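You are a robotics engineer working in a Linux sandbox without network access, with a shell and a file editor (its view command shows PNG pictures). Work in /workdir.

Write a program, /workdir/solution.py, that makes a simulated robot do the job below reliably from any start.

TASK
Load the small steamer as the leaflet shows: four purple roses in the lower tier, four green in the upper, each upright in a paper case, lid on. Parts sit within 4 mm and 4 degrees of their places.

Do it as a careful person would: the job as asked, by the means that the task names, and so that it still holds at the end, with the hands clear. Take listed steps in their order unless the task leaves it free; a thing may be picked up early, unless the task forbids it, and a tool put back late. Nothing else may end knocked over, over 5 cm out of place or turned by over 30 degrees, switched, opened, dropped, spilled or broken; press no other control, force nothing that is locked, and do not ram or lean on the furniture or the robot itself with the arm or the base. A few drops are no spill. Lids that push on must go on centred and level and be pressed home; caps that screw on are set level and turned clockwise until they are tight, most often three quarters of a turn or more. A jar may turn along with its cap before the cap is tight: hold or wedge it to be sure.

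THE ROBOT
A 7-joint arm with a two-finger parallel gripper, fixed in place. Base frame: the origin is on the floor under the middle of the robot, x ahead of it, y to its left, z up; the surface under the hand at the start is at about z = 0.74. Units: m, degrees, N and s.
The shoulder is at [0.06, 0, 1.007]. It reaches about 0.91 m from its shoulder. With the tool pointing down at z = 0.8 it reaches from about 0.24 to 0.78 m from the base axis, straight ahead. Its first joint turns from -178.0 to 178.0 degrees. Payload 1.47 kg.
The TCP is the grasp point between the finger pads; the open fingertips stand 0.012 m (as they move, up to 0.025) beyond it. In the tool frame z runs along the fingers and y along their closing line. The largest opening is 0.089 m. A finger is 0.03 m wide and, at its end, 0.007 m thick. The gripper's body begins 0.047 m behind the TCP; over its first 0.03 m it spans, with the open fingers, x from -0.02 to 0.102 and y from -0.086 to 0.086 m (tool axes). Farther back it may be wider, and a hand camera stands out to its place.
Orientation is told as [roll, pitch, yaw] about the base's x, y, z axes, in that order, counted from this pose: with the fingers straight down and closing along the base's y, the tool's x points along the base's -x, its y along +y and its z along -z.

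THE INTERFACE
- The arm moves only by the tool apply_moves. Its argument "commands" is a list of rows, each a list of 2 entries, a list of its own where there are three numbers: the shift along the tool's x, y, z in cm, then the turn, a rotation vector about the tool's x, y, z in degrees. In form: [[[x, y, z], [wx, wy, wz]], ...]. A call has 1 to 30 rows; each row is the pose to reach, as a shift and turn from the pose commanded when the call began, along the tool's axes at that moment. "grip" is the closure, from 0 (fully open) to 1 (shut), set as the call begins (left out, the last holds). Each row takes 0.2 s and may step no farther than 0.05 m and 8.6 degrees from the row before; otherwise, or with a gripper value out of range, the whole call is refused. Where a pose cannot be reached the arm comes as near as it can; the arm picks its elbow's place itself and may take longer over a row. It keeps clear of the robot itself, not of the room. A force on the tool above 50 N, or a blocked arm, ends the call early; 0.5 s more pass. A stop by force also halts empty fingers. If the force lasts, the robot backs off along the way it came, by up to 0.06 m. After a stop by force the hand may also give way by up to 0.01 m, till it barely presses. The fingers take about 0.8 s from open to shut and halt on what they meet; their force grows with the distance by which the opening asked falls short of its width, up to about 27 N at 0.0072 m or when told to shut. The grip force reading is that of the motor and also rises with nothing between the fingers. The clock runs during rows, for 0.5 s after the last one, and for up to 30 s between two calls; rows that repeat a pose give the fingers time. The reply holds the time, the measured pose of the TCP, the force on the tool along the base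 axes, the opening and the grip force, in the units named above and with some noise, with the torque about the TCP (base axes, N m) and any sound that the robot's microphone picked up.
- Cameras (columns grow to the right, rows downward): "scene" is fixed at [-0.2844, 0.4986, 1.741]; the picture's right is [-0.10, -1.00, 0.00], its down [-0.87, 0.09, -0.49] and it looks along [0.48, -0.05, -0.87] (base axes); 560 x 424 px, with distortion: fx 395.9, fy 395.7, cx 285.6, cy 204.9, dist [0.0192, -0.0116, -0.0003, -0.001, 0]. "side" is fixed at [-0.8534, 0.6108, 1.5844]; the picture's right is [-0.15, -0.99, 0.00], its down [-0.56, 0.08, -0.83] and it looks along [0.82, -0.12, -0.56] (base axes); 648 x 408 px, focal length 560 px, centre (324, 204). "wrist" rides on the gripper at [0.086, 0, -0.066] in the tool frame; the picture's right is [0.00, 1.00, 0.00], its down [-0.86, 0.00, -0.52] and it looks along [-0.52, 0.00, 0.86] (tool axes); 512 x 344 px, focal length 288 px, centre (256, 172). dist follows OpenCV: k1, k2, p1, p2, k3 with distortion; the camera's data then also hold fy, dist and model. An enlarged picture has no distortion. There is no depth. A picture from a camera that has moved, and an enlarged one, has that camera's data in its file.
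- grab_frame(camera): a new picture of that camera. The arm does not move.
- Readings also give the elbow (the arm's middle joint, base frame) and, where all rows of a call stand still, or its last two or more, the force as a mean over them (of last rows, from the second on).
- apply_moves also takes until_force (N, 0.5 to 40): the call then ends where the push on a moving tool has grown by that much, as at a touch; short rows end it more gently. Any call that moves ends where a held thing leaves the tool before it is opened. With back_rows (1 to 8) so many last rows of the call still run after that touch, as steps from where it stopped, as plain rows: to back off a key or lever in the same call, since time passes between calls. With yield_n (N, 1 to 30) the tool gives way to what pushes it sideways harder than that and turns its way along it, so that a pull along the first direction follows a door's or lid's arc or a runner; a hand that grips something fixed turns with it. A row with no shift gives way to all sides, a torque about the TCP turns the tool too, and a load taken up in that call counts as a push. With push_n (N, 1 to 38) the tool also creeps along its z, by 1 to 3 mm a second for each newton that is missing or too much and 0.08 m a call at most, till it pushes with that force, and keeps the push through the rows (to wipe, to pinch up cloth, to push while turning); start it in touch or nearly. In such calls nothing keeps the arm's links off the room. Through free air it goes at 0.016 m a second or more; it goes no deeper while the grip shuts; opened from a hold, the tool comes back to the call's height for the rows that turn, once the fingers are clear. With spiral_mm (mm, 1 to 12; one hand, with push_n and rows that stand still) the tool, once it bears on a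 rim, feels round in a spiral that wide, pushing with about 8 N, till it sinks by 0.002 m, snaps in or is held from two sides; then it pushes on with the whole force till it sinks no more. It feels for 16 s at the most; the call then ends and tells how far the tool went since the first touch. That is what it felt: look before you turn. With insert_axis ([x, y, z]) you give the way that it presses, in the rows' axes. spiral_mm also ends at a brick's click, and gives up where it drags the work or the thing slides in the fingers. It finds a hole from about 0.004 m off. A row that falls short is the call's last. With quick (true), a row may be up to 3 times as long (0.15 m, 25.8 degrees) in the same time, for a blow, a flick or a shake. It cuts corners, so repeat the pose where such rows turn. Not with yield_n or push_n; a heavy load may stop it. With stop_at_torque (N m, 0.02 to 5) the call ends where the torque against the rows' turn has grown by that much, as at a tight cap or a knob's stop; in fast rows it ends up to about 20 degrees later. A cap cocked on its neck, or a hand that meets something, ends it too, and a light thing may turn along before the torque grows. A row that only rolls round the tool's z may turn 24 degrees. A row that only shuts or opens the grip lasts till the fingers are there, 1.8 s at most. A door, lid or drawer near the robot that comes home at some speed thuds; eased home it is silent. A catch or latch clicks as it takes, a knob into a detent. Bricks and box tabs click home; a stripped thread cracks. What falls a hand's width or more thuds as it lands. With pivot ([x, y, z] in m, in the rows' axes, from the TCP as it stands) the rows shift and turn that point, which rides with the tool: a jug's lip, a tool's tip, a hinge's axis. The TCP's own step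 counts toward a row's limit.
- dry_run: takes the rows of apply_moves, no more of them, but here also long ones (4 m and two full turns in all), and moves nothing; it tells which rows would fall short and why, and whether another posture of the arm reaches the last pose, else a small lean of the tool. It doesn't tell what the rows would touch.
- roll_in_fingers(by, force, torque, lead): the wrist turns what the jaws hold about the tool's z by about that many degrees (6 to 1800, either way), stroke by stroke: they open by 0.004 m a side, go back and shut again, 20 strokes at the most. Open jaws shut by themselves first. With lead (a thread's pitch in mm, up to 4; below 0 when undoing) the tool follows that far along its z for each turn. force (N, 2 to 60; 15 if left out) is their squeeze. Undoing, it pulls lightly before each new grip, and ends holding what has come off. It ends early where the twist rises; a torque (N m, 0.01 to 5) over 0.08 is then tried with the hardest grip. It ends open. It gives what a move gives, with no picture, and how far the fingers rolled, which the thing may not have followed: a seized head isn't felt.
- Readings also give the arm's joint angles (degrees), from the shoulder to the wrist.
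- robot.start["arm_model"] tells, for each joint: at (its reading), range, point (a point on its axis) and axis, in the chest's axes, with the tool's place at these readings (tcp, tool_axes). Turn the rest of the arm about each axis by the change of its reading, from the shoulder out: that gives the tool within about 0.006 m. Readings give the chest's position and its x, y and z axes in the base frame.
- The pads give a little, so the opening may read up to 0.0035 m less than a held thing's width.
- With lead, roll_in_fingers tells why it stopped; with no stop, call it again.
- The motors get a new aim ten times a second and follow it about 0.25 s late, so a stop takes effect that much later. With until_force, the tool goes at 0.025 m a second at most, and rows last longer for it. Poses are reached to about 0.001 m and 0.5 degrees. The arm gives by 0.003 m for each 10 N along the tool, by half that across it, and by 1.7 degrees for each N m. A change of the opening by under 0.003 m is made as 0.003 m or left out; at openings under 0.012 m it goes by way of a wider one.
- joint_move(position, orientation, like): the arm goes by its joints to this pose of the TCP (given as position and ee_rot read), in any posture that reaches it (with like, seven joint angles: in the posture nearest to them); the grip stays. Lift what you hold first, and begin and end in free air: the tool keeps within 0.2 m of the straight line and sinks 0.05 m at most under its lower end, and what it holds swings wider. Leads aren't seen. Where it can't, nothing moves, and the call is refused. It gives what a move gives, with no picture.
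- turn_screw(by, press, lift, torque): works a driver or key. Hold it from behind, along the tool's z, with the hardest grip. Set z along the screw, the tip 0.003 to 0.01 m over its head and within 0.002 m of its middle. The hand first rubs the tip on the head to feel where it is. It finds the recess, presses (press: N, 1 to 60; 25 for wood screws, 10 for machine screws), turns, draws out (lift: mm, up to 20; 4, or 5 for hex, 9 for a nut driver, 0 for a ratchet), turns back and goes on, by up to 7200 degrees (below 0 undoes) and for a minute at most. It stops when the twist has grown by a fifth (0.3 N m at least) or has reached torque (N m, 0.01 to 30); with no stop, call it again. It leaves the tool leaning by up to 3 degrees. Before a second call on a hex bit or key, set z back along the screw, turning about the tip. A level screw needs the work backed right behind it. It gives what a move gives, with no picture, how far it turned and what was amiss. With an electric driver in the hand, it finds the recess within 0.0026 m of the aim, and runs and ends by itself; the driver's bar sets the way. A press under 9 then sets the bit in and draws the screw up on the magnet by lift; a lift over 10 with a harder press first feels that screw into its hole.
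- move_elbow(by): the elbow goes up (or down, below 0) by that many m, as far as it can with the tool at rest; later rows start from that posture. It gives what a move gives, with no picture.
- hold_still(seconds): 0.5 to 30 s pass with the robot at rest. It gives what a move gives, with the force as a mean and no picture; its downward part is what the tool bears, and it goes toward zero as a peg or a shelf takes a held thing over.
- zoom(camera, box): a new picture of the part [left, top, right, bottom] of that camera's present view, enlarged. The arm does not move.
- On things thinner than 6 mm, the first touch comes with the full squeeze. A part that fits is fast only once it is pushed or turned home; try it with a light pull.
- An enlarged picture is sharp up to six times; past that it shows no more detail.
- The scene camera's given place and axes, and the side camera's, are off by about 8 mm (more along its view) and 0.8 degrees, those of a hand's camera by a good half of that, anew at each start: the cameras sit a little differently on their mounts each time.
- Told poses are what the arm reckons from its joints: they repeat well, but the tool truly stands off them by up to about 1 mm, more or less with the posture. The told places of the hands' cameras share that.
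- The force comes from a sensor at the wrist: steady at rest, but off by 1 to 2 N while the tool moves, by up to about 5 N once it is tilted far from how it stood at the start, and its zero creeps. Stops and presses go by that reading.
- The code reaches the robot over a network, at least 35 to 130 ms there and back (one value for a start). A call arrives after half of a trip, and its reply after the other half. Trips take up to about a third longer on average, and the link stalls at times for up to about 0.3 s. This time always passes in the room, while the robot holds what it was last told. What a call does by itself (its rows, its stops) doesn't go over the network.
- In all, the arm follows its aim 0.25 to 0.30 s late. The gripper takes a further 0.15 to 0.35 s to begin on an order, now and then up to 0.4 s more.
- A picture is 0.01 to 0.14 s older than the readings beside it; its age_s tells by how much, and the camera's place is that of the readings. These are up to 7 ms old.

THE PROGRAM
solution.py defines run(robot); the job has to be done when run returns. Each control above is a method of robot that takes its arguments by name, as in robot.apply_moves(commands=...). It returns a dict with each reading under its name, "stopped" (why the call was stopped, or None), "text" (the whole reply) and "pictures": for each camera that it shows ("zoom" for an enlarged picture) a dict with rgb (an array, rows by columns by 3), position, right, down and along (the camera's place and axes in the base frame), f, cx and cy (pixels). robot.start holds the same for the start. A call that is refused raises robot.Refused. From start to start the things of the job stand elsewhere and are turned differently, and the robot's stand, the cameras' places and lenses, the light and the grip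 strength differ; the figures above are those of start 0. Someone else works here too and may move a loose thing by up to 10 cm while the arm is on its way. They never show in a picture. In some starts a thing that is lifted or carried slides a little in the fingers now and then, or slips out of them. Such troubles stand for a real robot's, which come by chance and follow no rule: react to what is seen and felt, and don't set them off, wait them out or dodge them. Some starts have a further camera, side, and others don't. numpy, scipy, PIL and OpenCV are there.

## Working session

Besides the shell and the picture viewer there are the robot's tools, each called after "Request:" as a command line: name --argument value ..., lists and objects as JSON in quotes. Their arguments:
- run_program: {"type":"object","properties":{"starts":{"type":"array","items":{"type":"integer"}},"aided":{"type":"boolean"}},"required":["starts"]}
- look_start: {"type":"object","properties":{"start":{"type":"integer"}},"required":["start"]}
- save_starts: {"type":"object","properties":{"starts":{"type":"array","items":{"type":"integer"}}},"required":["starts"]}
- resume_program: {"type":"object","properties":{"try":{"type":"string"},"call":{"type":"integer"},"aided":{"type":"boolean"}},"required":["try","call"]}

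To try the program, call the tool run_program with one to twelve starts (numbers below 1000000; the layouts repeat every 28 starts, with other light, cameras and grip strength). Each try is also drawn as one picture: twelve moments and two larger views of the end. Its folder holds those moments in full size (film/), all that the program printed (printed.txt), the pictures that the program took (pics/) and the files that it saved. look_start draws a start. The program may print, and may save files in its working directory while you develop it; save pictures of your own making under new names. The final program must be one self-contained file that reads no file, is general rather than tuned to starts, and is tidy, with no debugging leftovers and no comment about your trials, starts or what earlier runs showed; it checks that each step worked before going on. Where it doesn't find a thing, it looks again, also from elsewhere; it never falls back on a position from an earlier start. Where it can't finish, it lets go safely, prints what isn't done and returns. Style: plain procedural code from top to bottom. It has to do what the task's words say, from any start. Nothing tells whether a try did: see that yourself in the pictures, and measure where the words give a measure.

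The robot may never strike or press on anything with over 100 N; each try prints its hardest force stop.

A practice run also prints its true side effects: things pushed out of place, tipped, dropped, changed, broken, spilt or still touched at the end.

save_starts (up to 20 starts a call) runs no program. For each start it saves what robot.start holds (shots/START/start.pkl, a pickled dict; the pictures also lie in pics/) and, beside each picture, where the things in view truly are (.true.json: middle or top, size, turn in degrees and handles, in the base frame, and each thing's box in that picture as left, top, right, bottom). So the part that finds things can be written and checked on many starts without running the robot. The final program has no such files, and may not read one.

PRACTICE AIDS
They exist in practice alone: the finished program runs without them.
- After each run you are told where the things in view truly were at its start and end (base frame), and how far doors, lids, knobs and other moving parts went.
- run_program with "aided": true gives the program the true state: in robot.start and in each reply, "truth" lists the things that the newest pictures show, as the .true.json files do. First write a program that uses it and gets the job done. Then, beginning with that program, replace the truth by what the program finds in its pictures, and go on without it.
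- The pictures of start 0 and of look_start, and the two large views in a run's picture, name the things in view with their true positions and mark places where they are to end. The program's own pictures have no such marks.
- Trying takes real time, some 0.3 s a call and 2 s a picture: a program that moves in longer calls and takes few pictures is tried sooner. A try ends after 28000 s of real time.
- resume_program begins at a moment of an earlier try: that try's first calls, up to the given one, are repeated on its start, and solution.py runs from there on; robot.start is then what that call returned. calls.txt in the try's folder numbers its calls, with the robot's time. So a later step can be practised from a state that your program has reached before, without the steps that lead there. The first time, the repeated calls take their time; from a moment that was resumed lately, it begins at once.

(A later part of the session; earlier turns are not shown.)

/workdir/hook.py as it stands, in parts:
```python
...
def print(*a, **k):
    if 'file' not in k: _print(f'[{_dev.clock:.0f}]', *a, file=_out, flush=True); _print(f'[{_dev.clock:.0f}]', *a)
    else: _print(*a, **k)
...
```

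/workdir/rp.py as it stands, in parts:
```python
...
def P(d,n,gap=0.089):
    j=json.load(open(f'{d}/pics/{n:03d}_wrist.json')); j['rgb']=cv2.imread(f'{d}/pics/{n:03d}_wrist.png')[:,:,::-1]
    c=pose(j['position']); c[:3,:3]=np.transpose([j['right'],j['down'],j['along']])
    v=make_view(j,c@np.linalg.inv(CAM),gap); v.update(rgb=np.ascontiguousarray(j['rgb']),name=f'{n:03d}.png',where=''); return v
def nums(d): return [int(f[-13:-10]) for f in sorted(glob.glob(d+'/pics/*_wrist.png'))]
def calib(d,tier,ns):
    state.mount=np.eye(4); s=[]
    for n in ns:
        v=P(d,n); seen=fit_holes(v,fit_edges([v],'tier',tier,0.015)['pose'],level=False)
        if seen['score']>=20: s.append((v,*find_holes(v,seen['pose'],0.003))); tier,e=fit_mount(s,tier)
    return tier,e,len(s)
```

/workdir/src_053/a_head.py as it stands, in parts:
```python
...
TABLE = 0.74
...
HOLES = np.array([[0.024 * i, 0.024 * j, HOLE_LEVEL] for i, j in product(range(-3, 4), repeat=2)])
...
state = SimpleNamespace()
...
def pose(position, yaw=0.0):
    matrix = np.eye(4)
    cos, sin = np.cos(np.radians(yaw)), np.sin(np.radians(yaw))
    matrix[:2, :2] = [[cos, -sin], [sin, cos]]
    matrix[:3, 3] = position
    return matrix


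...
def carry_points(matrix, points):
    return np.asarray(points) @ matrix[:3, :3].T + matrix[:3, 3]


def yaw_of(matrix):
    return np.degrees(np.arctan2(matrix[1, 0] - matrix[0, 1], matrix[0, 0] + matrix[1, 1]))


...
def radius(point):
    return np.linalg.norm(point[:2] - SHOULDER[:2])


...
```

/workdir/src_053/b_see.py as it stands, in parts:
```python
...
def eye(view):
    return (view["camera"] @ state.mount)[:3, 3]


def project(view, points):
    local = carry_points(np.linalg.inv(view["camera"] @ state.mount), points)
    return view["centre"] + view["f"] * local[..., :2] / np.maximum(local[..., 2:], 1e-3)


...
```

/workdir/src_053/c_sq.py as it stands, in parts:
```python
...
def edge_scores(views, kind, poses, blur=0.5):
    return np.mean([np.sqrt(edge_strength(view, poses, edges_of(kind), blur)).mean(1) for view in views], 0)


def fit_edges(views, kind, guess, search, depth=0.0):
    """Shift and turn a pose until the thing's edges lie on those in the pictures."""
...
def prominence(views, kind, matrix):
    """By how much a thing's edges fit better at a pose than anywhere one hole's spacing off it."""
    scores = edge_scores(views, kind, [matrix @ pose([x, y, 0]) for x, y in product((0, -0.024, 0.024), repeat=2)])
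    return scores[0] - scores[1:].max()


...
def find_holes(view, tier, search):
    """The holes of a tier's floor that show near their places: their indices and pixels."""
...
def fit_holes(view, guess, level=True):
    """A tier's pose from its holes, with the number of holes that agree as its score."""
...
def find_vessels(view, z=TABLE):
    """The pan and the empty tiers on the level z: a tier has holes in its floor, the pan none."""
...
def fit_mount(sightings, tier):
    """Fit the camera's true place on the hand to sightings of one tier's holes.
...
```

```bash
cd /workdir && sed -n 1080,1600p solution.py
```

```text
    if level == TABLE or kind not in WIDTH:
        state.things.append(thing)
    release()
    return thing


# ---------------------------------------------------------------- tiers and lid

def square_grips(kind):
    """The ways to hold a tier (by a plain wall) or the lid (by its knob), as (cost, tool in its frame)."""
    if kind == "lid":
        return [((tilt / 25) ** 2, hand_pose(UP * 0.052, heading, tilt) @ pose([0, 0, -fingertip(0.03)]))
                for heading, tilt in product(range(0, 360, 15), (0, 8, 15, 22))]
    wall = (WALL_IN + WALL_OUT) / 2
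    return [((tilt / 25) ** 2, hand_pose([0, side * wall, HEIGHT[kind] - 0.005], heading, tilt))
            for side, heading, tilt in product((1, -1), (0, 180), (0, 8, 15, 22, 30, 38, 45))]


def leaned_on_wall(tier, grip):
    """The pinch on a tier's wall, leaned across that wall as far as the arm's reach demands."""
    for lean in sorted(range(-25, 26), key=abs):
        tool = tier @ pose(grip[:3, 3]) @ turn([lean, 0, 0]) @ pose(-grip[:3, 3]) @ grip
        if wrist(tool)[0] < REACH - 0.005:
            break
    return tool


def plan_square(thing, seat):
    """The best grip, the hand's pose for taking the thing, and the seat as the thing is to be turned."""
    kind, plans = thing["kind"], []
    for cost, grip in square_grips(kind):
        tool = within_reach(thing["pose"] @ grip) if kind == "lid" else leaned_on_wall(thing["pose"], grip)
        cost += (step_between(thing["pose"] @ grip, tool)[1] ** 2).sum() / 50
        cost += strain(tool, LOOSE[kind], [other for other in others(thing) if not covers(thing, other)])
        for yaw in range(0, 360, 90 if kind == "lid" else 180):
            turned = seat @ pose([0, 0, 0], yaw)
            plans.append((cost + strain(turned @ grip, LOOSE[kind], []), grip, tool, turned))
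    cost, *plan = min(plans, key=lambda plan: plan[0])
    if cost == np.inf:
        raise Trouble("there is no way to take the " + kind)
    return plan


def take_square(thing, seat):
    """Pick up a tier or the lid. Gives the seat, turned as suits the grip."""
    kind = thing["kind"]
    grip, tool, seat = plan_square(thing, seat)
    travel(shifted(tool, UP * 0.055), LOOSE[kind])
    view = look()
    seen = fit_holes(view, thing["pose"]) if kind == "tier" else fit_edges([view], kind, thing["pose"], 0.006)
    plain = seen["score"] >= 15 if kind == "tier" else prominence([view], kind, seen["pose"]) > 0.05
    if not plain or deviation(thing["pose"], seen["pose"]) > 0.005:
        raise lost(thing, "has moved")
    grasp(thing, seen["pose"] @ between(thing["pose"], tool) if kind == "tier" else tool, grip)
    move(shifted(state.tool, UP * 0.03))
    check_hold()
    return seat


def measure_in_hand():
    """See how the tier or the lid now sits in the fingers: a tier may slide, the lid also turns with its knob."""
    view, expected = look(), held_pose()
    check_hold()
    if state.held["kind"] == "tier":
        seen = fit_holes(view, expected, level=False)
        actual = seen["pose"] if seen["score"] >= 8 and deviation(expected, seen["pose"]) > 0.005 else expected
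    else:
        turned = [expected @ pose([0, 0, 0], yaw) for yaw in np.arange(-15, 15.1, 0.5)]
        seen = fit_edges([view], "lid", turned[edge_scores([view], "lid", turned, 1.2).argmax()], 0.004, 0.01)
        actual = pose(expected[:3, 3] + (seen["pose"] - expected)[:3, 3] * [0.7, 0.7, 1], yaw_of(seen["pose"]))
        if prominence([view], "lid", seen["pose"]) < 0.02 or apart(expected, seen["pose"]) > 0.005:
            raise Trouble("the lid has slid in the fingers")
    state.held["grasp"] = between(state.tool, actual)


def seat_square(seat):
    """Carry the held tier or lid to its seat, set it in, and let go once the seat bears it."""
    thing = {"kind": state.held["kind"], "pose": seat, "score": 0.0}
    travel(shifted(seat, UP * 0.03) @ np.linalg.inv(state.held["grasp"]))
    measure_in_hand()
    tool = seat @ np.linalg.inv(state.held["grasp"])
    settle(shifted(tool, UP * 0.016))
    left = lower(shifted(tool, -UP * 0.001), 5)
    if left > 0.0075:
        raise Trouble("something is in the way on the steamer")
    if not left and not move(shifted(tool, -UP * 0.008), until_force=2):
        raise Trouble("the steamer is not where it was")
    state.things.append(thing)
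    release()
    return thing


def measure_on_steamer(thing):
    """Find the exact pose of a tier or the lid on the steamer. Tells whether it has sunk level into its seat."""
    kind, guess, seat = thing["kind"], thing["pose"], next_seat()
    if kind == "tier":
        seen = fit_holes(look_at(guess[:3, 3] + UP * FLOOR, distance=0.22), guess, level=False)
        plain = seen["score"] >= 20 and seen["pose"][2, 3] > seat[2, 3] - 0.03
    else:
        views = [look_at(guess[:3, 3] + UP * 0.02, heading, tilt=25) for heading in (-45, 45)]
        seen = fit_edges(views, kind, guess, 0.008, 0.012)
        plain = prominence(views, kind, seen["pose"]) > 0.04
    if not plain:
        raise lost(thing, "is not on the steamer")
    level = pose([*seen["pose"][:2, 3], seat[2, 3]], yaw_of(seen["pose"]))
    sunk = deviation(level, seen["pose"]) < 0.0035
    thing["pose"] = level if sunk else seen["pose"]
    # The seat leaves a tier little play: if it sits far off, the whole steamer has shifted.
    if sunk and kind == "tier" and apart(level, seat) > 0.0045:
        follow(level)
    return sunk


def stack_on(thing):
    """Set a tier or the lid on the steamer, and set it anew until it sits level and true."""
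    seat = next_seat()
    for tolerance in (0.0021, 0.0025, 0.003, 0.0036):
        seat = take_square(thing, seat)
        thing = seat_square(seat)
        if not measure_on_steamer(thing):
            seat = shifted(seat, 0.03 * thing["pose"][:3, 2] * [1, 1, 0])
        elif max(apart(thing["pose"], part["pose"]) for part in state.stack) > tolerance:
            seat = shifted(seat, (next_seat() - thing["pose"])[:3, 3] / 2)
        else:
            forget(thing)
            state.stack.append(thing)
            state.inside, state.corrections = [], 0
            return
    raise Trouble("the " + thing["kind"] + " does not sit right")


def measure_pan():
    state.things, state.stack = state.things + state.stack, []
    pan = locate("pan")
    measure(pan)
    forget(pan)
    state.stack = [pan]


def cover(kind):
    """Put a tier or the lid on the steamer: one that lies on it badly, or else one from the table."""
    thing = next((thing for thing in known(kind) if state.stack and covers(state.stack[0], thing)), None)
    if thing:
        measure_on_steamer(thing)
    else:
        (inspect if len(state.stack) > 1 else measure_pan)()
        locate(kind)
        # Taking the tier beside the roses first clears their way to the steamer.
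        thing = min(known(kind), key=lambda thing: sum(apart(thing["pose"], rose["pose"]) for rose in known("purple")))
        measure(thing)
    stack_on(thing)


# ---------------------------------------------------------------- cases and roses

def find_steamer():
    """Look from farther off for the steamer, by the rim of its top tier."""
    top = state.stack[-1]["pose"]
    view = look_at(top[:3, 3], distance=0.38)
    fits = [fit_vessel(view, "tier", spot) for spot in square_spots(view, top[2, 3] + 0.065, 0.084)]
    best = max(fits, key=lambda fit: fit["score"], default=None)
    if best and best["score"] > 0.3:
        follow(best["pose"])


def inspect():
    """Look into the top tier: where it stands, and what stands in it."""
    top = state.stack[-1]["pose"]
    view = look_at(top[:3, 3] + UP * FLOOR, distance=0.22)
    seen = fit_holes(view, top)
    if seen["score"] < 8 or prominence([view], "tier", seen["pose"]) < 0.01:
        find_steamer()
        raise Trouble("the steamer is not where it was")
    follow(seen["pose"])
    state.inside = find_inside(view, seen["pose"])


def slots():
    """The four places in the top tier, the farthest first."""
    places = [on_top(FLOOR) @ pose([x, y, 0]) for x, y in product((SLOT, -SLOT), repeat=2)]
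    return sorted(places, key=lambda place: -radius(place[:3, 3]))


def standing_at(spot, kind):
    """The thing of that kind which stands at a place in the tier, if any."""
    return next((thing for thing in state.inside if thing["kind"] == kind and apart(thing["pose"], spot) < 0.025), None)


def release_spot(kind, spot, grip):
    """Where a thing is let go: a rose a little above its case, so that the fingers clear the rim."""
    lowest = carry_points(grip, hand_points(0.04))[:, 2].min()
    return spot if kind == "case" or spot[2, 3] == TABLE else shifted(spot, UP * (HEIGHT["case"] + 0.001 - lowest))


def plan_round(things, spot):
    """Which of the things to bring to the spot, and how: (thing, grip, taking pose, placing pose), or None."""
    kind = things[0]["kind"]
    around = [other for other in others() if apart(other["pose"], spot) > 0.025 or other["kind"] not in WIDTH]
    endings = []
    for cost, grip in round_grips(kind):
        effort, tool = best_heading(release_spot(kind, spot, grip), grip, LOOSE[kind], around)
        if effort < np.inf:
            endings.append((cost + effort, grip, tool))
    plans = []
    for thing, (cost, grip, placing) in product(things, endings):
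        effort, taking = best_heading(thing["pose"], grip, WIDE[kind], others(thing))
        plans.append((cost + effort - 25 * radius(thing["pose"][:3, 3]), thing, grip, taking, placing))
    cost, *plan = min(plans, key=lambda plan: plan[0], default=[np.inf])
    return plan if cost < np.inf else None


def approach(thing, tool):
    """Bring the open fingers over a case or a rose. One that they cannot get to is struck off."""
    state.tried.append(tool)
    try:
        travel(shifted(tool, UP * 0.045), WIDE[thing["kind"]])
    except Trouble as trouble:
        raise lost(thing, f"is not reached, as {trouble}") from trouble


def take_round(thing, grip, tool):
    """Pick up an upright case or rose, aiming anew from just above it."""
    kind = thing["kind"]
    approach(thing, tool)
    view = look()
    seen, case = (match_round(view, sought, thing["pose"], 0.012) for sought in (kind, "case"))
    if seen["score"] < MATCH:
        raise lost(thing, "has moved")
    if kind != "case" and case["score"] > 0.42:
        state.things += [case] if case["pose"][2, 3] == TABLE else []
        raise Trouble("the " + NAMES[kind] + " stands in a paper case")
    tool = shifted(tool, (seen["pose"] - thing["pose"])[:3, 3])
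    thing["pose"] = seen["pose"]
    grasp(thing, tool, grip)
    move(shifted(state.tool, UP * 0.03))
    check_seat_in_hand(look())


def set_round(tool):
    """Carry the held case or rose over the tier, aim by the tier's holes and set it down."""
    tier = state.stack[-1]["pose"]
    spot = between(tier, tool @ state.held["grasp"])
    travel(raised(tool, safe_level()))
    view = look()
    offset = check_seat_in_hand(view)
    seen = fit_holes(view, tier)
    if seen["score"] >= 8:
        tier = seen["pose"]
    tool = shifted(tool, (tier @ spot - tool @ state.held["grasp"])[:3, 3] - offset)
    settle(raised(tool, safe_level() - 0.018))
    if lower(tool, 3) > 0.012:
        raise Trouble("something is in the way in the tier")
    release()


def free_spot(*leaving):
    """A clear place on the table where something stood before, or where one of these things is taken away."""
    spots = [{"pose": pose([*seen[:2, 3], TABLE])} for seen in state.seen]
    bare = [spot["pose"] for spot in spots if not any(covers(big, spot) for big in state.stack + known("tier"))]
    return max(bare, key=lambda spot: openness(spot[:3, 3], others(*leaving)))


def look_closely(thing):
    """Make sure of where a case or a rose is, and of how it lies."""
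    thing.pop("slope", None)
    view = look_at(thing["pose"][:3, 3] + UP * 0.02, distance=0.2)
    thing.update(match_any_way(view, thing["kind"], thing["pose"]))
    if thing["score"] < MATCH:
        raise lost(thing, "has moved")


def ways_out(thing):
    """The clear shifts that would bring a case or a rose more into the open, the best first."""
    place, around, ways = thing["pose"][:3, 3], others(thing), []
    for yaw, length in product(range(0, 360, 15), (0.02, 0.05, 0.09, 0.14)):
        way = length * (state.stack[0]["pose"] @ pose([0, 0, 0], yaw))[:3, 0]
        path = np.linspace(place, place + way, 12)
        clear = all(distance_to(other, path) > min(distance_to(other, [place]), WIDTH[thing["kind"]] / 2) - 0.003
                    for other in around)
        if clear and (place[2] > TABLE or inland(place + way) > 0):
            ways.append((openness(place + way, around) - openness(place, around), way))
    return [way for gain, way in sorted(ways, key=lambda pair: -pair[0]) if gain > 0.001]


def plan_push(thing, way):
    """The hand's pose from which its shut fingers can slide a thing by that shift, or None.

    They go behind the thing, or into an upright case, whose rim they must not overhang lest it tip.
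    """
    place, ahead, around, plans = thing["pose"][:3, 3], way / np.linalg.norm(way), others(thing), []
    for heading, tilt, lean in product(range(0, 360, 90), range(-30, 46, 15), (0, 20, -20, 35, -35)):
        tips = hand_pose(place, np.degrees(np.arctan2(way[1], way[0])) + heading, tilt) @ turn([lean, 0, 0])
        tool = clear_of(place[2] + 0.006, tips @ pose([0, 0, -fingertip(0)]), 0)
        if thing["kind"] != "case" or "slope" in thing:
            points = carry_points(tool, hand_points(0)) - place
            front = (points[points[:, 2] < HEIGHT[thing["kind"]]] @ ahead).max()
            tool = shifted(tool, -ahead * (front + WIDTH[thing["kind"]] / 2 + 0.007))
        elif tool[:3, 2] @ ahead < -0.36:
            continue
        effort = max(strain(shifted(tool, way * share), 0, around) for share in (0, 1))
        plans.append((effort + (tilt / 25) ** 2 + (lean / 25) ** 2, tool))
    for cost, tool in sorted(plans, key=lambda plan: plan[0]):
        if cost < np.inf and all(strain(shifted(tool, by), 0, around) < np.inf for by in np.linspace(0, way, 12)):
            return tool
    return None


def push_into_open(thing):
    """Slide a case or a rose that the fingers cannot get round toward a place where they can."""
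    plans = ((plan_push(thing, way), way) for way in ways_out(thing))
    tool, way = next((plan for plan in plans if plan[0] is not None), (None, None))
    forget(thing)
    if tool is None:
        raise Trouble(f"the {NAMES[thing['kind']]} lies where the hand has no room")
    state.tried.append(tool)
    state.doubts.append(thing)
    travel(raised(tool, safe_level()), 0)
    if lower(tool, 3) < 0.003:
        move(shifted(tool, way), until_force=4)
        move(shifted(state.tool, -0.006 * way / np.linalg.norm(way)))
    look_again(state.doubts.pop())


def move_to_table(things):
    """Set one of these things on a clear place of the table, or else slide it toward one."""
    plan = plan_round(things, free_spot())
    if plan:
        take_round(*plan[:3])
        put_down(plan[3])
    else:
        look_closely(things[0])
        push_into_open(things[0])


def plan_turning(thing):
    """How to take a fallen case or rose by its body and set it on the table with its top turned up, or None.

    A thing that is upside down gets onto its side, from where a case falls upright. Where the hand cannot turn
    that far, a rose is laid down with its bud to the side, from where it can. Gives the grip and the hand's
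    poses for taking, for half the turn and for placing.
    """
    kind, spot, around = thing["kind"], free_spot(thing)[:3, 3], others(thing)
    body = UP * 0.008 if kind == "case" else carry_points(pose(UP * 0.019) @ turn([0, thing["slope"], 0]), UP * -0.0065)
    height, angles = (0.029, (80, 90)) if kind == "case" else (0.016, (0, 70, 80))
    plans = [(np.inf,)]
    for way, tilt, depth in product((1, -1), range(-30, 51, 10), (0.007, 0.002)):
        grip = hand_pose(body, 90 - 90 * way, tilt) @ pose([0, 0, depth - fingertip(WIDTH[kind])])
        grip = clear_of(0.0015, grip, WIDTH[kind])
        effort, taking = strain(thing["pose"] @ grip, WIDE[kind], around), thing["pose"] @ grip
        if thing["slope"] == 180:
            effort, taking = best_heading(thing["pose"], grip, WIDE[kind], around)
        for angle, yaw in product(angles, range(-180, 180, 15)):
            if effort < np.inf and -35 <= tilt + way * angle <= 60:
                tools = [pose(spot + UP * height, bearing(spot) + yaw) @ turn([0, -by, 0]) @ pose(-body) @ grip
                         for by in (angle / 2, angle)]
                tools = [clear_of(TABLE + 0.002, tool, WIDTH[kind]) for tool in tools]
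                cost = effort + 0.004 / depth + max(strain(tool, LOOSE[kind], around) for tool in tools)
                if kind != "case" and thing["slope"] - angle > 45:
                    cost += abs(abs(yaw) - 115) / 15
                plans.append((cost - angle / 4, grip, taking, *tools))
    cost, *plan = min(plans, key=lambda plan: plan[0])
    return plan if cost < np.inf else None


def stand_up(thing):
    """Take a close look at a case or a rose that seems to have fallen over, and turn it toward upright."""
    look_closely(thing)
    if "slope" not in thing:
        return
    plan = plan_turning(thing)
    if not plan:
        return push_into_open(thing)
    grip, taking, turning, placing = plan
    approach(thing, taking)
    grasp(thing, taking, grip)
    move(shifted(state.tool, UP * 0.03))
    check_hold()
    travel(shifted(turning, UP * 0.015))
    move(shifted(placing, UP * 0.015))
    look_again(put_down(placing))


def bring(kind, spot):
    """Bring a case or a rose to a place in the tier, or else do what makes that possible.

    A rose that has fallen into a case on the table goes in with that case, in place of an empty one.
    """
    locate(kind)
    upright = [thing for thing in known(kind) if "slope" not in thing]
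    if not upright:
        return stand_up(known(kind)[0])
    filled = [case for case, rose in product(known("case"), state.things)
              if rose["kind"] in COLOURS and apart(case["pose"], rose["pose"]) < 0.015]
    things = filled if filled and kind == "case" else upright
    plan = plan_round(things, spot)
    if plan:
        take_round(*plan[:3])
        set_round(plan[3])
    else:
        move_to_table([standing_at(spot, "case")] if filled and kind != "case" else things)


def shift_case(case, rose, by):
    """Move a case in the tier a little, with the rose that may be in it."""
    state.corrections += 1
    around = others(case, rose)
    plans = [(*best_heading(case["pose"], grip, SNUG, around), cost, grip) for cost, grip in round_grips("case")]
    effort, tool, _, grip = min(plans, key=lambda plan: plan[0] + plan[2])
    if effort == np.inf:
        return drag_case(case, rose, by)
    state.tried.append(tool)
    travel(raised(tool, safe_level()), SNUG)
    seen = match_round(look(), "case", case["pose"], 0.005)
    if seen["score"] > MATCH:
        tool = shifted(tool, (seen["pose"] - case["pose"])[:3, 3])
    grasp(case, tool, grip)
    settle(shifted(tool, by + UP * 0.004))
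    lower(shifted(tool, by), 3)
    release()


def drag_case(case, rose, by):
    """Slide a case that the fingers cannot get round: by its rose, or with the fingers inside it."""
    gap, depth = (LOOSE[rose["kind"]], HEIGHT["case"] + 0.001) if rose else (0.012, 0.008)
    spot, plans = pose([*(rose or case)["pose"][:2, 3], case["pose"][2, 3] + depth]), []
    for tilt in range(0, 41, 8):
        tips = hand_pose(UP * 0.015 * np.sin(np.radians(tilt)), 0, tilt)
        grip = tips @ pose([0.008 * (tilt > 10), 0, -fingertip(gap)])
        effort, tool = best_heading(spot, grip, gap, others(case, rose))
        plans.append((effort + (tilt / 15) ** 2, tool))
    effort, tool = min(plans, key=lambda plan: plan[0])
    if effort == np.inf:
        raise Trouble("there is no room to move a paper case in the tier")
    travel(raised(tool, safe_level()), gap)
    if lower(tool, 3) > 0.003:
        raise Trouble("something is in the way in the tier")
    if rose:
        close_on(rose)
        by = by + (case["pose"] - rose["pose"])[:3, 3] * [1, 1, 0]
    move(shifted(tool, by * (1 + (0.003 if rose else 0.005) / np.linalg.norm(by))))
    move(shifted(tool, by))
    set_gap(gap)
    rise()


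def do_next_chore(colour):
    """Do what has to be done next in the top tier. Tells whether there was anything."""
    cases, roses = ([standing_at(spot, kind) for spot in slots()] for kind in ("case", colour))
    strays = [thing for thing in state.inside if not any(thing is placed for placed in cases + roses)]
    strays += [rose for case, rose in zip(cases, roses) if rose and not case]
    for thing in state.inside:
        if "slope" in thing:
            stand_up(thing)
            return True
    if strays:
        move_to_table(strays[:1])
        return True
    tolerance = np.interp(state.corrections, [5, 10], [0.0019, 0.0034])
    for spot, case, rose in zip(slots(), cases, roses):
        if case:
            errors = np.array([(thing["pose"] - spot)[:3, 3] * [1, 1, 0] for thing in (case, rose) if thing])
            if np.linalg.norm(errors, axis=1).max() > tolerance and np.linalg.norm(errors.mean(0)) > tolerance / 2:
                shift_case(case, rose, -errors.mean(0))
                return True
    for spot, case in zip(slots(), cases):
        if not case:
            bring("case", spot)
            return True
    for spot, case, rose in zip(slots(), cases, roses):
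        if not rose:
            bring(colour, shifted(spot, 0.5 * (case["pose"] - spot)[:3, 3]))
            return True
    return False


def fill(colour):
    """Put four cases and then four roses into the top tier, and put right what stands amiss."""
    for _ in range(30):
        inspect()
        if not do_next_chore(colour):
            return
    raise Trouble("the tier does not get filled")


# ---------------------------------------------------------------- the job

def recover():
    """Go up, unwind the arm, put back what the hand holds, and look again where something went amiss."""
    if abs(state.joints[2]) > 70 or abs(state.joints[4]) > 100:
        take_posture()
    if state.held:
        put_down(state.held["from"] @ np.linalg.inv(state.held["grasp"]))
    rise()
    while state.doubts:
        look_again(state.doubts.pop())


def persist(step, *arguments):
    """Carry out a step, starting it anew when something goes wrong. Tells whether it worked."""
    for _ in range(12):
        try:
            recover()
            step(*arguments)
            return True
        except (Trouble, state.robot.Refused) as trouble:
            print("Setback:", trouble)
    return False


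def run(robot):
    vars(state).update(robot=robot, mount=np.eye(4), held=None, things=[], stack=[], inside=[],
                       seen=[], shades=[], doubts=[], tried=[])
    note(robot.start)
    take_posture()
    steps = [("measuring the camera", calibrate), ("finding the things", search, ALL_THINGS),
             ("the lower tier", cover, "tier"), ("the purple roses", fill, "purple"),
             ("the upper tier", cover, "tier"), ("the green roses", fill, "green"), ("the lid", cover, "lid")]
    while steps and persist(*steps[0][1:]):
        steps.pop(0)
    persist(take_posture)
    print("Not done: " + ", ".join(step[0] for step in steps) if steps else "The steamer is loaded.")
```

```bash
cd /workdir && cat rp.py; cat ed.py; ls src; ls runs/054_start158/pics | grep png | tr '\n' ' '; cut -c1-110 runs/054_start158/calls.txt | head -70
```

```text
from dev import *
CAM=np.eye(4); CAM[:3,:3]=np.transpose([[0,1,0],[-0.857,0,-0.516],[-0.516,0,0.857]]); CAM[:3,3]=CAMERA_PLACE
def P(d,n,gap=0.089):
    j=json.load(open(f'{d}/pics/{n:03d}_wrist.json')); j['rgb']=cv2.imread(f'{d}/pics/{n:03d}_wrist.png')[:,:,::-1]
    c=pose(j['position']); c[:3,:3]=np.transpose([j['right'],j['down'],j['along']])
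    v=make_view(j,c@np.linalg.inv(CAM),gap); v.update(rgb=np.ascontiguousarray(j['rgb']),name=f'{n:03d}.png',where=''); return v
def nums(d): return [int(f[-13:-10]) for f in sorted(glob.glob(d+'/pics/*_wrist.png'))]
def calib(d,tier,ns):
    state.mount=np.eye(4); s=[]
    for n in ns:
        v=P(d,n); seen=fit_holes(v,fit_edges([v],'tier',tier,0.015)['pose'],level=False)
        if seen['score']>=20: s.append((v,*find_holes(v,seen['pose'],0.003))); tier,e=fit_mount(s,tier)
    return tier,e,len(s)
import re
def sub(f,a,b):
    f='/workdir/src/'+f+'.py'; s=open(f).read(); assert s.count(a)==1,(f,a,s.count(a)); open(f,'w').write(s.replace(a,b))
def fn(f,name,new):
    f='/workdir/src/'+f+'.py'; s=open(f).read(); m=re.search(r'^def '+name+r'\(.*?(?=^\n\n|\Z)',s,re.S|re.M); assert m,name
    rest=s[m.end():]
    open(f,'w').write(s[:m.start()]+(new.strip('\n')+'\n'+rest if new.strip() else rest[2:]))
a_head.py
b_see.py
c_sq.py
d_plan.py
e_move.py
f_job.py
000_scene.png 000_side.png 000_wrist.png 005_wrist.png 008_wrist.png 010_wrist.png 013_wrist.png 015_wrist.png 018_wrist.png 020_wrist.png 023_wrist.png 027_wrist.png 031_wrist.png 035_wrist.png 039_wrist.png 043_wrist.png 047_wrist.png 050_wrist.png 052_wrist.png 055_wrist.png 058_wrist.png 060_wrist.png 063_wrist.png 065_wrist.png 069_wrist.png 071_wrist.png 074_wrist.png 077_wrist.png 080_wrist.png 082_wrist.png 086_wrist.png 088_wrist.png 091_wrist.png 094_wrist.png 097_wrist.png 099_wrist.png 103_wrist.png 105_wrist.png 108_wrist.png 111_wrist.png 113_wrist.png 116_wrist.png 119_wrist.png 121_wrist.png 124_wrist.png 126_wrist.png 128_wrist.png 131_wrist.png 134_wrist.png 136_wrist.png 139_wrist.png 142_wrist.png 144_wrist.png 147_wrist.png 150_wrist.png 152_wrist.png 1 1.0 s apply_moves
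2 3.5 s joint_move
3 5.7 s apply_moves
4 5.7 s grab_frame
5 10.9 s apply_moves
6 10.9 s grab_frame
7 13.7 s apply_moves
8 13.7 s grab_frame
9 16.6 s apply_moves
10 16.7 s grab_frame
11 21.4 s apply_moves
12 21.4 s grab_frame
13 24.4 s apply_moves
14 24.4 s grab_frame
15 27.3 s apply_moves
16 27.4 s grab_frame
17 32.1 s apply_moves
18 32.1 s grab_frame
19 37.1 s apply_moves
20 37.9 s move_elbow
21 38.0 s grab_frame
22 43.1 s apply_moves
23 44.2 s move_elbow
24 44.3 s grab_frame
25 49.6 s apply_moves
26 50.5 s move_elbow
27 50.5 s grab_frame
28 55.9 s apply_moves
29 57.0 s move_elbow
30 57.0 s grab_frame
31 62.2 s apply_moves
32 63.0 s move_elbow
33 63.1 s grab_frame
34 70.6 s apply_moves
35 75.3 s apply_moves
36 75.4 s grab_frame
37 80.6 s apply_moves
38 80.7 s grab_frame
39 85.5 s apply_moves
40 85.5 s grab_frame
41 90.5 s apply_moves
42 90.6 s grab_frame
43 97.8 s apply_moves
44 97.9 s grab_frame
45 102.5 s apply_moves
46 102.5 s grab_frame
47 105.7 s apply_moves
48 105.7 s grab_frame
49 110.6 s apply_moves
50 110.7 s grab_frame
51 115.3 s apply_moves
52 116.3 s move_elbow
53 116.4 s grab_frame
54 119.5 s apply_moves
55 119.5 s grab_frame
56 124.3 s apply_moves
57 124.4 s grab_frame
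58 128.8 s apply_moves
59 129.8 s move_elbow
60 129.8 s grab_frame
61 132.9 s apply_moves
62 133.0 s grab_frame
63 137.8 s apply_moves
64 137.9 s grab_frame
65 142.5 s apply_moves
66 143.6 s move_elbow
67 143.7 s grab_frame
68 146.8 s apply_moves
69 146.8 s grab_frame
70 151.6 s apply_moves
```

```bash
cd /workdir && cat > g1.py <<'E'
from rp import *
d='runs/054_start158'
ns=nums(d); print(ns)
ims=[]
for n in ns[1:25]:
    im=cv2.imread(f'{d}/pics/{n:03d}_wrist.png'); im=cv2.resize(im,None,fx=.75,fy=.75,interpolation=cv2.INTER_AREA); cv2.putText(im,str(n),(2,20),0,0.7,(0,0,255),2); ims.append(im)
cv2.imwrite('v/g1.png',np.vstack([np.hstack(ims[i:i+4]) for i in range(0,24,4)]))
E
python3 g1.py
```

```text
[0, 5, 8, 10, 13, 15, 18, 20, 23, 27, 31, 35, 39, 43, 47, 50, 52, 55, 58, 60, 63, 65, 69, 71, 74, 77, 80, 82, 86, 88, 91, 94, 97, 99, 103, 105, 108, 111, 113, 116, 119, 121, 124, 126, 128, 131, 134, 136, 139, 142, 144, 147, 150, 152]
```

View /workdir/v/g1.png

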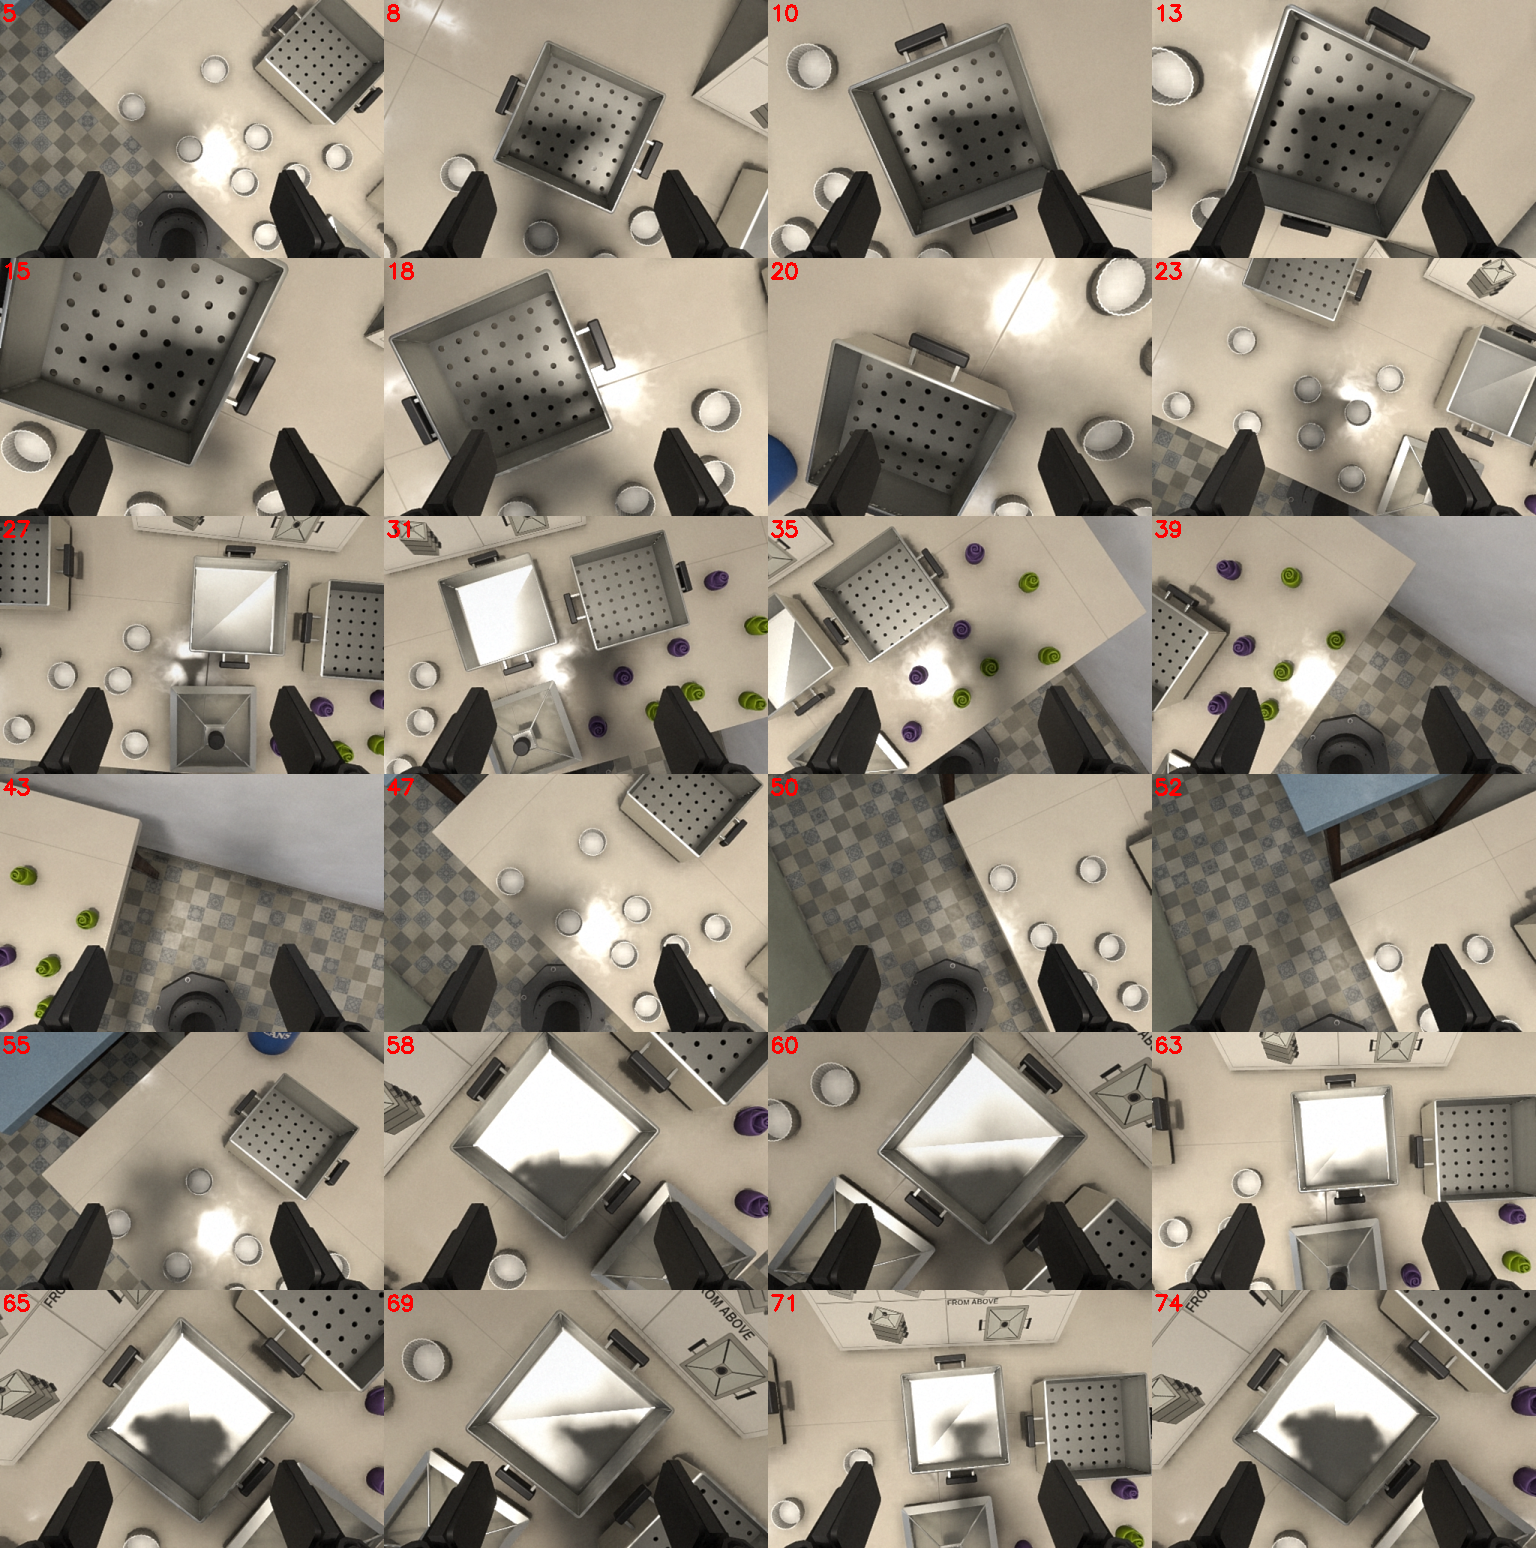

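```bash
cd /workdir && cat > g2.py <<'E'
from rp import *
d='runs/054_start158'
state.mount=np.eye(4); state.white=np.array([5.2,5.1,5.0])
def s(t): return (t['kind'],t['pose'][:3,3].round(4),round(yaw_of(t['pose']),1),round(float(t['score']),3))
t=find_vessels(P(d,5)); print([s(x) for x in t])
print(calib(d,t[0]['pose'],[8,10,13,15,18,20])[1:], state.mount[:3,3], Rotation.from_matrix(state.mount[:3,:3]).as_rotvec(degrees=True))
for n in (23,27,31,63,71,80):
    print(n,[s(x) for x in find_vessels(P(d,n))])
true=pose([.533,.433,TABLE],47)
for n0,a,b in ((31,58,60),(27,58,60),(63,65,69),(71,74,77)):
    g=[x for x in find_vessels(P(d,n0)) if x['kind']=='pan']
    if not g: continue
    views=[P(d,a),P(d,b)]
    rough=[fit_edges(views,'pan',g[0]['pose']@pose([0,0,0],yaw),0.012) for yaw in (0,90)]
    seen=fit_edges(views,'pan',max(rough,key=lambda f:f['score'])['pose'],0.006)
    print(n0,[s(r) for r in rough],s(seen),'prom',prominence(views,'pan',seen['pose']))
    tt=fit_edges(views,'pan',true,0.003); print('   true',s(tt),prominence(views,'pan',tt['pose']))
    print('   ',edge_scores(views,'pan',[seen['pose'] @ pose([x, y, 0]) for x, y in product((0, -0.024, 0.024), repeat=2)]).round(3))
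E
python3 g2.py
```

```text
[('tier', array([0.29, 0.7 , 0.74]), np.float64(137.7), 0.372)]
(np.float64(0.7375702369149764), 4) [-0.01  0.02 -0.  ] [  1.77   4.49 -14.45]
23 []
27 [('pan', array([0.54, 0.45, 0.74]), np.float64(61.6), 0.367)]
31 [('pan', array([0.5 , 0.41, 0.74]), np.float64(62.2), 0.369), ('tier', array([0.7 , 0.27, 0.74]), np.float64(149.9), 0.358)]
63 [('pan', array([0.54, 0.43, 0.74]), np.float64(63.4), 0.353), ('tier', array([0.73, 0.29, 0.74]), np.float64(149.2), 0.286)]
71 [('pan', array([0.54, 0.42, 0.74]), np.float64(60.6), 0.363)]
80 [('pan', array([0.54, 0.42, 0.74]), np.float64(62.0), 0.395), ('tier', array([0.74, 0.27, 0.74]), np.float64(150.8), 0.332)]
31 [('pan', array([0.52, 0.42, 0.74]), np.float64(62.5), 0.234), ('pan', array([0.52, 0.42, 0.74]), np.float64(152.1), 0.204)] ('pan', array([0.52, 0.42, 0.74]), np.float64(62.4), 0.234) prom 0.012315735
   true ('pan', array([0.53, 0.43, 0.74]), np.float64(46.5), 0.141) 0.008231103
    [0.23 0.14 0.17 0.16 0.11 0.12 0.22 0.13 0.15]
27 [('pan', array([0.53, 0.44, 0.74]), np.float64(61.9), 0.274), ('pan', array([0.54, 0.43, 0.74]), np.float64(153.0), 0.229)] ('pan', array([0.53, 0.44, 0.74]), np.float64(62.1), 0.269) prom 0.06656651
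   true ('pan', array([0.53, 0.43, 0.74]), np.float64(46.5), 0.141) 0.008231103
    [0.27 0.16 0.18 0.2  0.13 0.17 0.18 0.13 0.15]
63 [('pan', array([0.54, 0.42, 0.74]), np.float64(63.0), 0.259), ('pan', array([0.54, 0.42, 0.74]), np.float64(153.2), 0.213)] ('pan', array([0.54, 0.42, 0.74]), np.float64(63.0), 0.261) prom 0.06944816
   true ('pan', array([0.53, 0.43, 0.74]), np.float64(47.0), 0.14) 0.0017443895
    [0.26 0.17 0.18 0.16 0.12 0.12 0.19 0.15 0.15]
71 [('pan', array([0.53, 0.43, 0.74]), np.float64(61.1), 0.244), ('pan', array([0.55, 0.42, 0.74]), np.float64(150.5), 0.22)] ('pan', array([0.53, 0.42, 0.74]), np.float64(61.9), 0.262) prom 0.07921389
   true ('pan', array([0.53, 0.43, 0.74]), np.float64(48.0), 0.14) 0.002410829
    [0.26 0.16 0.16 0.16 0.11 0.11 0.18 0.14 0.13]
```

```bash
cd /workdir && nproc && cat > g3.py <<'E'
from rp import *
from multiprocessing import Pool
def one(d):
    cv2.setNumThreads(1)
    state.mount=np.eye(4); state.white=np.array([5.2,5.1,5.0]); ns=nums(d)
    for k in range(1,10):
        t=[x for x in find_vessels(P(d,ns[k])) if x['kind']=='tier']
        if t: break
    tier=min(t,key=lambda x:radius(x['pose'][:3,3]))['pose']; s=[]; log=[]
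    for n in ns[k+1:k+7]:
        v=P(d,n); seen=fit_holes(v,fit_edges([v],'tier',tier,0.015)['pose'],level=False)
        if seen['score']>=20:
            s.append((v,*find_holes(v,seen['pose'],0.003))); tier,e=fit_mount(s,tier); log.append(round(float(e),2))
        else: log.append(None)
    per=[round(float(np.median(abs(project(v,carry_points(tier,HOLES[i]))-p))),2) for v,i,p in s]
    return f"{d[5:]} k{k} n{len(s)} shift {np.linalg.norm(state.mount[:3,3])*1000:.1f} rot {np.degrees(Rotation.from_matrix(state.mount[:3,:3]).magnitude()):.2f} err {log} per {per}"
def safe(d):
    try: return one(d)
    except Exception as e: return d+' '+repr(e)
ds=sorted(glob.glob('runs/05[0-4]_start*'))
with Pool(8) as p:
    for r in p.imap(safe,ds): print(r)
E
time python3 g3.py
```

```text
2
050_start114 k1 n6 shift 2.8 rot 0.52 err [0.12, 0.14, 0.15, 0.16, 0.16, 0.15] per [0.08, 0.17, 0.3, 0.15, 0.15, 0.13]
050_start115 k1 n6 shift 7.1 rot 0.66 err [0.09, 0.11, 0.13, 0.16, 0.17, 0.17] per [0.13, 0.19, 0.23, 0.17, 0.16, 0.16]
050_start116 k1 n5 shift 68.1 rot 16.70 err [0.18, 0.26, 1.15, 1.35, 2.58, None] per [1.28, 4.02, 2.33, 1.35, 15.9]
050_start117 k1 n6 shift 5.5 rot 0.62 err [0.14, 0.23, 0.25, 0.22, 0.25, 0.24] per [0.15, 0.27, 0.36, 0.17, 0.37, 0.21]
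050_start118 k1 n6 shift 16.7 rot 0.40 err [0.13, 0.16, 0.15, 0.18, 0.19, 0.19] per [0.11, 0.23, 0.22, 0.24, 0.18, 0.18]
050_start119 k2 n6 shift 11.6 rot 0.44 err [0.14, 0.2, 0.19, 0.19, 0.2, 0.23] per [0.15, 0.27, 0.2, 0.28, 0.3, 0.27]
050_start120 k1 n6 shift 2.6 rot 0.82 err [0.09, 0.12, 0.12, 0.12, 0.17, 0.17] per [0.09, 0.19, 0.14, 0.23, 0.22, 0.15]
050_start121 k5 n6 shift 7.1 rot 0.50 err [0.15, 0.22, 0.22, 0.23, 0.27, 0.26] per [0.13, 0.21, 0.33, 0.23, 0.45, 0.19]
050_start122 k1 n6 shift 5.0 rot 0.36 err [0.08, 0.12, 0.15, 0.17, 0.16, 0.17] per [0.12, 0.17, 0.23, 0.18, 0.14, 0.19]
050_start123 k4 n6 shift 10.6 rot 0.61 err [0.11, 0.15, 0.19, 0.23, 0.26, 0.24] per [0.13, 0.36, 0.33, 0.21, 0.25, 0.2]
050_start124 k1 n6 shift 9.4 rot 0.75 err [0.14, 0.21, 0.17, 0.17, 0.19, 0.21] per [0.09, 0.19, 0.18, 0.24, 0.36, 0.22]
050_start125 k1 n6 shift 4.0 rot 0.53 err [0.08, 0.1, 0.18, 0.18, 0.17, 0.19] per [0.12, 0.24, 0.21, 0.17, 0.2, 0.21]
051_start126 k1 n6 shift 4.1 rot 0.27 err [0.09, 0.11, 0.16, 0.16, 0.19, 0.2] per [0.11, 0.22, 0.2, 0.16, 0.38, 0.19]
051_start127 k4 n6 shift 13.0 rot 0.63 err [0.12, 0.18, 0.21, 0.22, 0.23, 0.22] per [0.1, 0.22, 0.28, 0.27, 0.36, 0.16]
051_start128 k1 n6 shift 9.1 rot 0.26 err [0.1, 0.12, 0.16, 0.19, 0.23, 0.22] per [0.11, 0.28, 0.23, 0.21, 0.3, 0.19]
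051_start129 k1 n6 shift 7.8 rot 0.48 err [0.07, 0.14, 0.12, 0.14, 0.13, 0.15] per [0.08, 0.16, 0.17, 0.2, 0.14, 0.18]
051_start130 k1 n6 shift 6.8 rot 0.57 err [0.09, 0.13, 0.18, 0.21, 0.24, 0.25] per [0.11, 0.4, 0.22, 0.19, 0.33, 0.25]
051_start131 k2 n6 shift 10.8 rot 0.60 err [0.12, 0.17, 0.15, 0.16, 0.18, 0.19] per [0.12, 0.23, 0.18, 0.21, 0.21, 0.2]
051_start132 k1 n6 shift 4.2 rot 0.51 err [0.11, 0.15, 0.14, 0.15, 0.17, 0.17] per [0.12, 0.19, 0.2, 0.24, 0.15, 0.21]
051_start133 k1 n6 shift 7.3 rot 0.79 err [0.12, 0.2, 0.19, 0.22, 0.26, 0.25] per [0.2, 0.31, 0.29, 0.3, 0.22, 0.31]
052_start134 k1 n6 shift 5.0 rot 0.59 err [0.13, 0.17, 0.18, 0.22, 0.27, 0.26] per [0.17, 0.43, 0.25, 0.27, 0.35, 0.22]
052_start135 k1 n6 shift 5.7 rot 0.55 err [0.08, 0.11, 0.12, 0.13, 0.15, 0.17] per [0.14, 0.18, 0.09, 0.15, 0.28, 0.18]
052_start136 k1 n6 shift 4.2 rot 0.58 err [0.12, 0.23, 0.23, 0.24, 0.28, 0.26] per [0.11, 0.3, 0.31, 0.35, 0.38, 0.22]
052_start137 k3 n6 shift 3.0 rot 0.29 err [0.07, 0.1, 0.11, 0.12, 0.14, 0.16] per [0.07, 0.12, 0.17, 0.19, 0.29, 0.23]
052_start138 k3 n6 shift 3.7 rot 0.72 err [0.2, 0.24, 0.21, 0.26, 0.27, 0.27] per [0.18, 0.37, 0.22, 0.28, 0.28, 0.36]
052_start139 k1 n6 shift 2.3 rot 0.67 err [0.11, 0.16, 0.19, 0.19, 0.18, 0.19] per [0.11, 0.21, 0.21, 0.21, 0.22, 0.26]
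052_start140 k1 n6 shift 5.8 rot 0.90 err [0.09, 0.16, 0.2, 0.2, 0.21, 0.22] per [0.13, 0.23, 0.29, 0.21, 0.31, 0.15]
052_start141 k3 n6 shift 11.9 rot 0.48 err [0.18, 0.25, 0.24, 0.26, 0.28, 0.28] per [0.18, 0.36, 0.27, 0.38, 0.3, 0.35]
053_start139 k1 n6 shift 2.3 rot 0.74 err [0.11, 0.14, 0.16, 0.17, 0.17, 0.18] per [0.08, 0.16, 0.21, 0.2, 0.27, 0.22]
053_start142 k2 n6 shift 7.0 rot 0.96 err [0.14, 0.19, 0.23, 0.23, 0.25, 0.29] per [0.11, 0.37, 0.37, 0.36, 0.17, 0.35]
053_start143 k1 n6 shift 4.9 rot 0.61 err [0.1, 0.12, 0.16, 0.21, 0.21, 0.22] per [0.08, 0.36, 0.27, 0.27, 0.2, 0.18]
053_start144 k4 n6 shift 7.2 rot 0.57 err [0.1, 0.12, 0.11, 0.14, 0.17, 0.19] per [0.11, 0.23, 0.12, 0.16, 0.28, 0.25]
053_start145 k1 n6 shift 7.5 rot 0.24 err [0.14, 0.18, 0.21, 0.2, 0.21, 0.2] per [0.14, 0.22, 0.31, 0.21, 0.22, 0.17]
053_start146 k1 n6 shift 8.5 rot 0.54 err [0.08, 0.13, 0.12, 0.12, 0.13, 0.15] per [0.08, 0.17, 0.14, 0.17, 0.19, 0.18]
053_start147 k5 n6 shift 6.7 rot 0.50 err [0.09, 0.13, 0.18, 0.18, 0.21, 0.23] per [0.14, 0.3, 0.28, 0.28, 0.27, 0.17]
053_start148 k2 n6 shift 3.2 rot 1.04 err [0.11, 0.13, 0.18, 0.19, 0.2, 0.22] per [0.15, 0.32, 0.19, 0.24, 0.28, 0.19]
053_start149 k2 n6 shift 5.1 rot 0.40 err [0.13, 0.17, 0.24, 0.25, 0.23, 0.24] per [0.11, 0.32, 0.34, 0.23, 0.3, 0.17]
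053_start150 k1 n6 shift 6.4 rot 0.44 err [0.08, 0.12, 0.16, 0.18, 0.17, 0.18] per [0.11, 0.13, 0.22, 0.19, 0.25, 0.17]
053_start151 k2 n6 shift 4.2 rot 0.35 err [0.12, 0.16, 0.19, 0.22, 0.22, 0.21] per [0.1, 0.34, 0.22, 0.23, 0.19, 0.2]
053_start167 k1 n6 shift 5.5 rot 0.74 err [0.1, 0.12, 0.13, 0.15, 0.15, 0.15] per [0.1, 0.18, 0.13, 0.17, 0.2, 0.11]
054_start152 k1 n6 shift 3.9 rot 0.74 err [0.15, 0.18, 0.15, 0.16, 0.18, 0.19] per [0.13, 0.18, 0.14, 0.17, 0.32, 0.23]
054_start153 k1 n6 shift 5.4 rot 1.21 err [0.12, 0.16, 0.14, 0.15, 0.21, 0.23] per [0.14, 0.27, 0.31, 0.31, 0.19, 0.21]
054_start154 k2 n6 shift 5.3 rot 0.32 err [0.08, 0.12, 0.17, 0.2, 0.26, 0.26] per [0.15, 0.34, 0.25, 0.22, 0.42, 0.2]
054_start155 k5 n6 shift 15.5 rot 1.03 err [0.13, 0.17, 0.23, 0.22, 0.21, 0.21] per [0.12, 0.22, 0.31, 0.17, 0.24, 0.18]
054_start156 k1 n6 shift 6.3 rot 0.43 err [0.17, 0.22, 0.21, 0.19, 0.22, 0.24] per [0.18, 0.25, 0.17, 0.26, 0.42, 0.24]
054_start157 k5 n6 shift 7.2 rot 0.26 err [0.11, 0.16, 0.17, 0.18, 0.21, 0.23] per [0.23, 0.3, 0.11, 0.23, 0.26, 0.21]
054_start158 k1 n4 shift 22.3 rot 15.24 err [0.1, 0.15, 0.12, None, 0.74, None] per [0.61, 0.83, 0.67, 1.14]
054_start159 k5 n6 shift 26.5 rot 10.13 err [0.12, 0.17, 0.14, 0.94, 1.31, 1.36] per [1.26, 1.25, 1.29, 1.24, 5.95, 3.99]
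054_start160 k1 n6 shift 2.8 rot 0.19 err [0.07, 0.1, 0.16, 0.2, 0.22, 0.22] per [0.12, 0.34, 0.23, 0.22, 0.26, 0.2]
054_start161 k1 n6 shift 9.1 rot 0.84 err [0.17, 0.21, 0.26, 0.28, 0.26, 0.25] per [0.19, 0.44, 0.38, 0.29, 0.18, 0.16]
054_start162 k2 n6 shift 6.2 rot 0.45 err [0.13, 0.17, 0.18, 0.2, 0.22, 0.21] per [0.12, 0.31, 0.17, 0.24, 0.27, 0.23]
054_start163 k1 n6 shift 5.8 rot 0.45 err [0.07, 0.16, 0.15, 0.14, 0.16, 0.15] per [0.07, 0.2, 0.2, 0.17, 0.19, 0.16]
real	1m8.492s
user	2m14.958s
sys	0m0.717s
```

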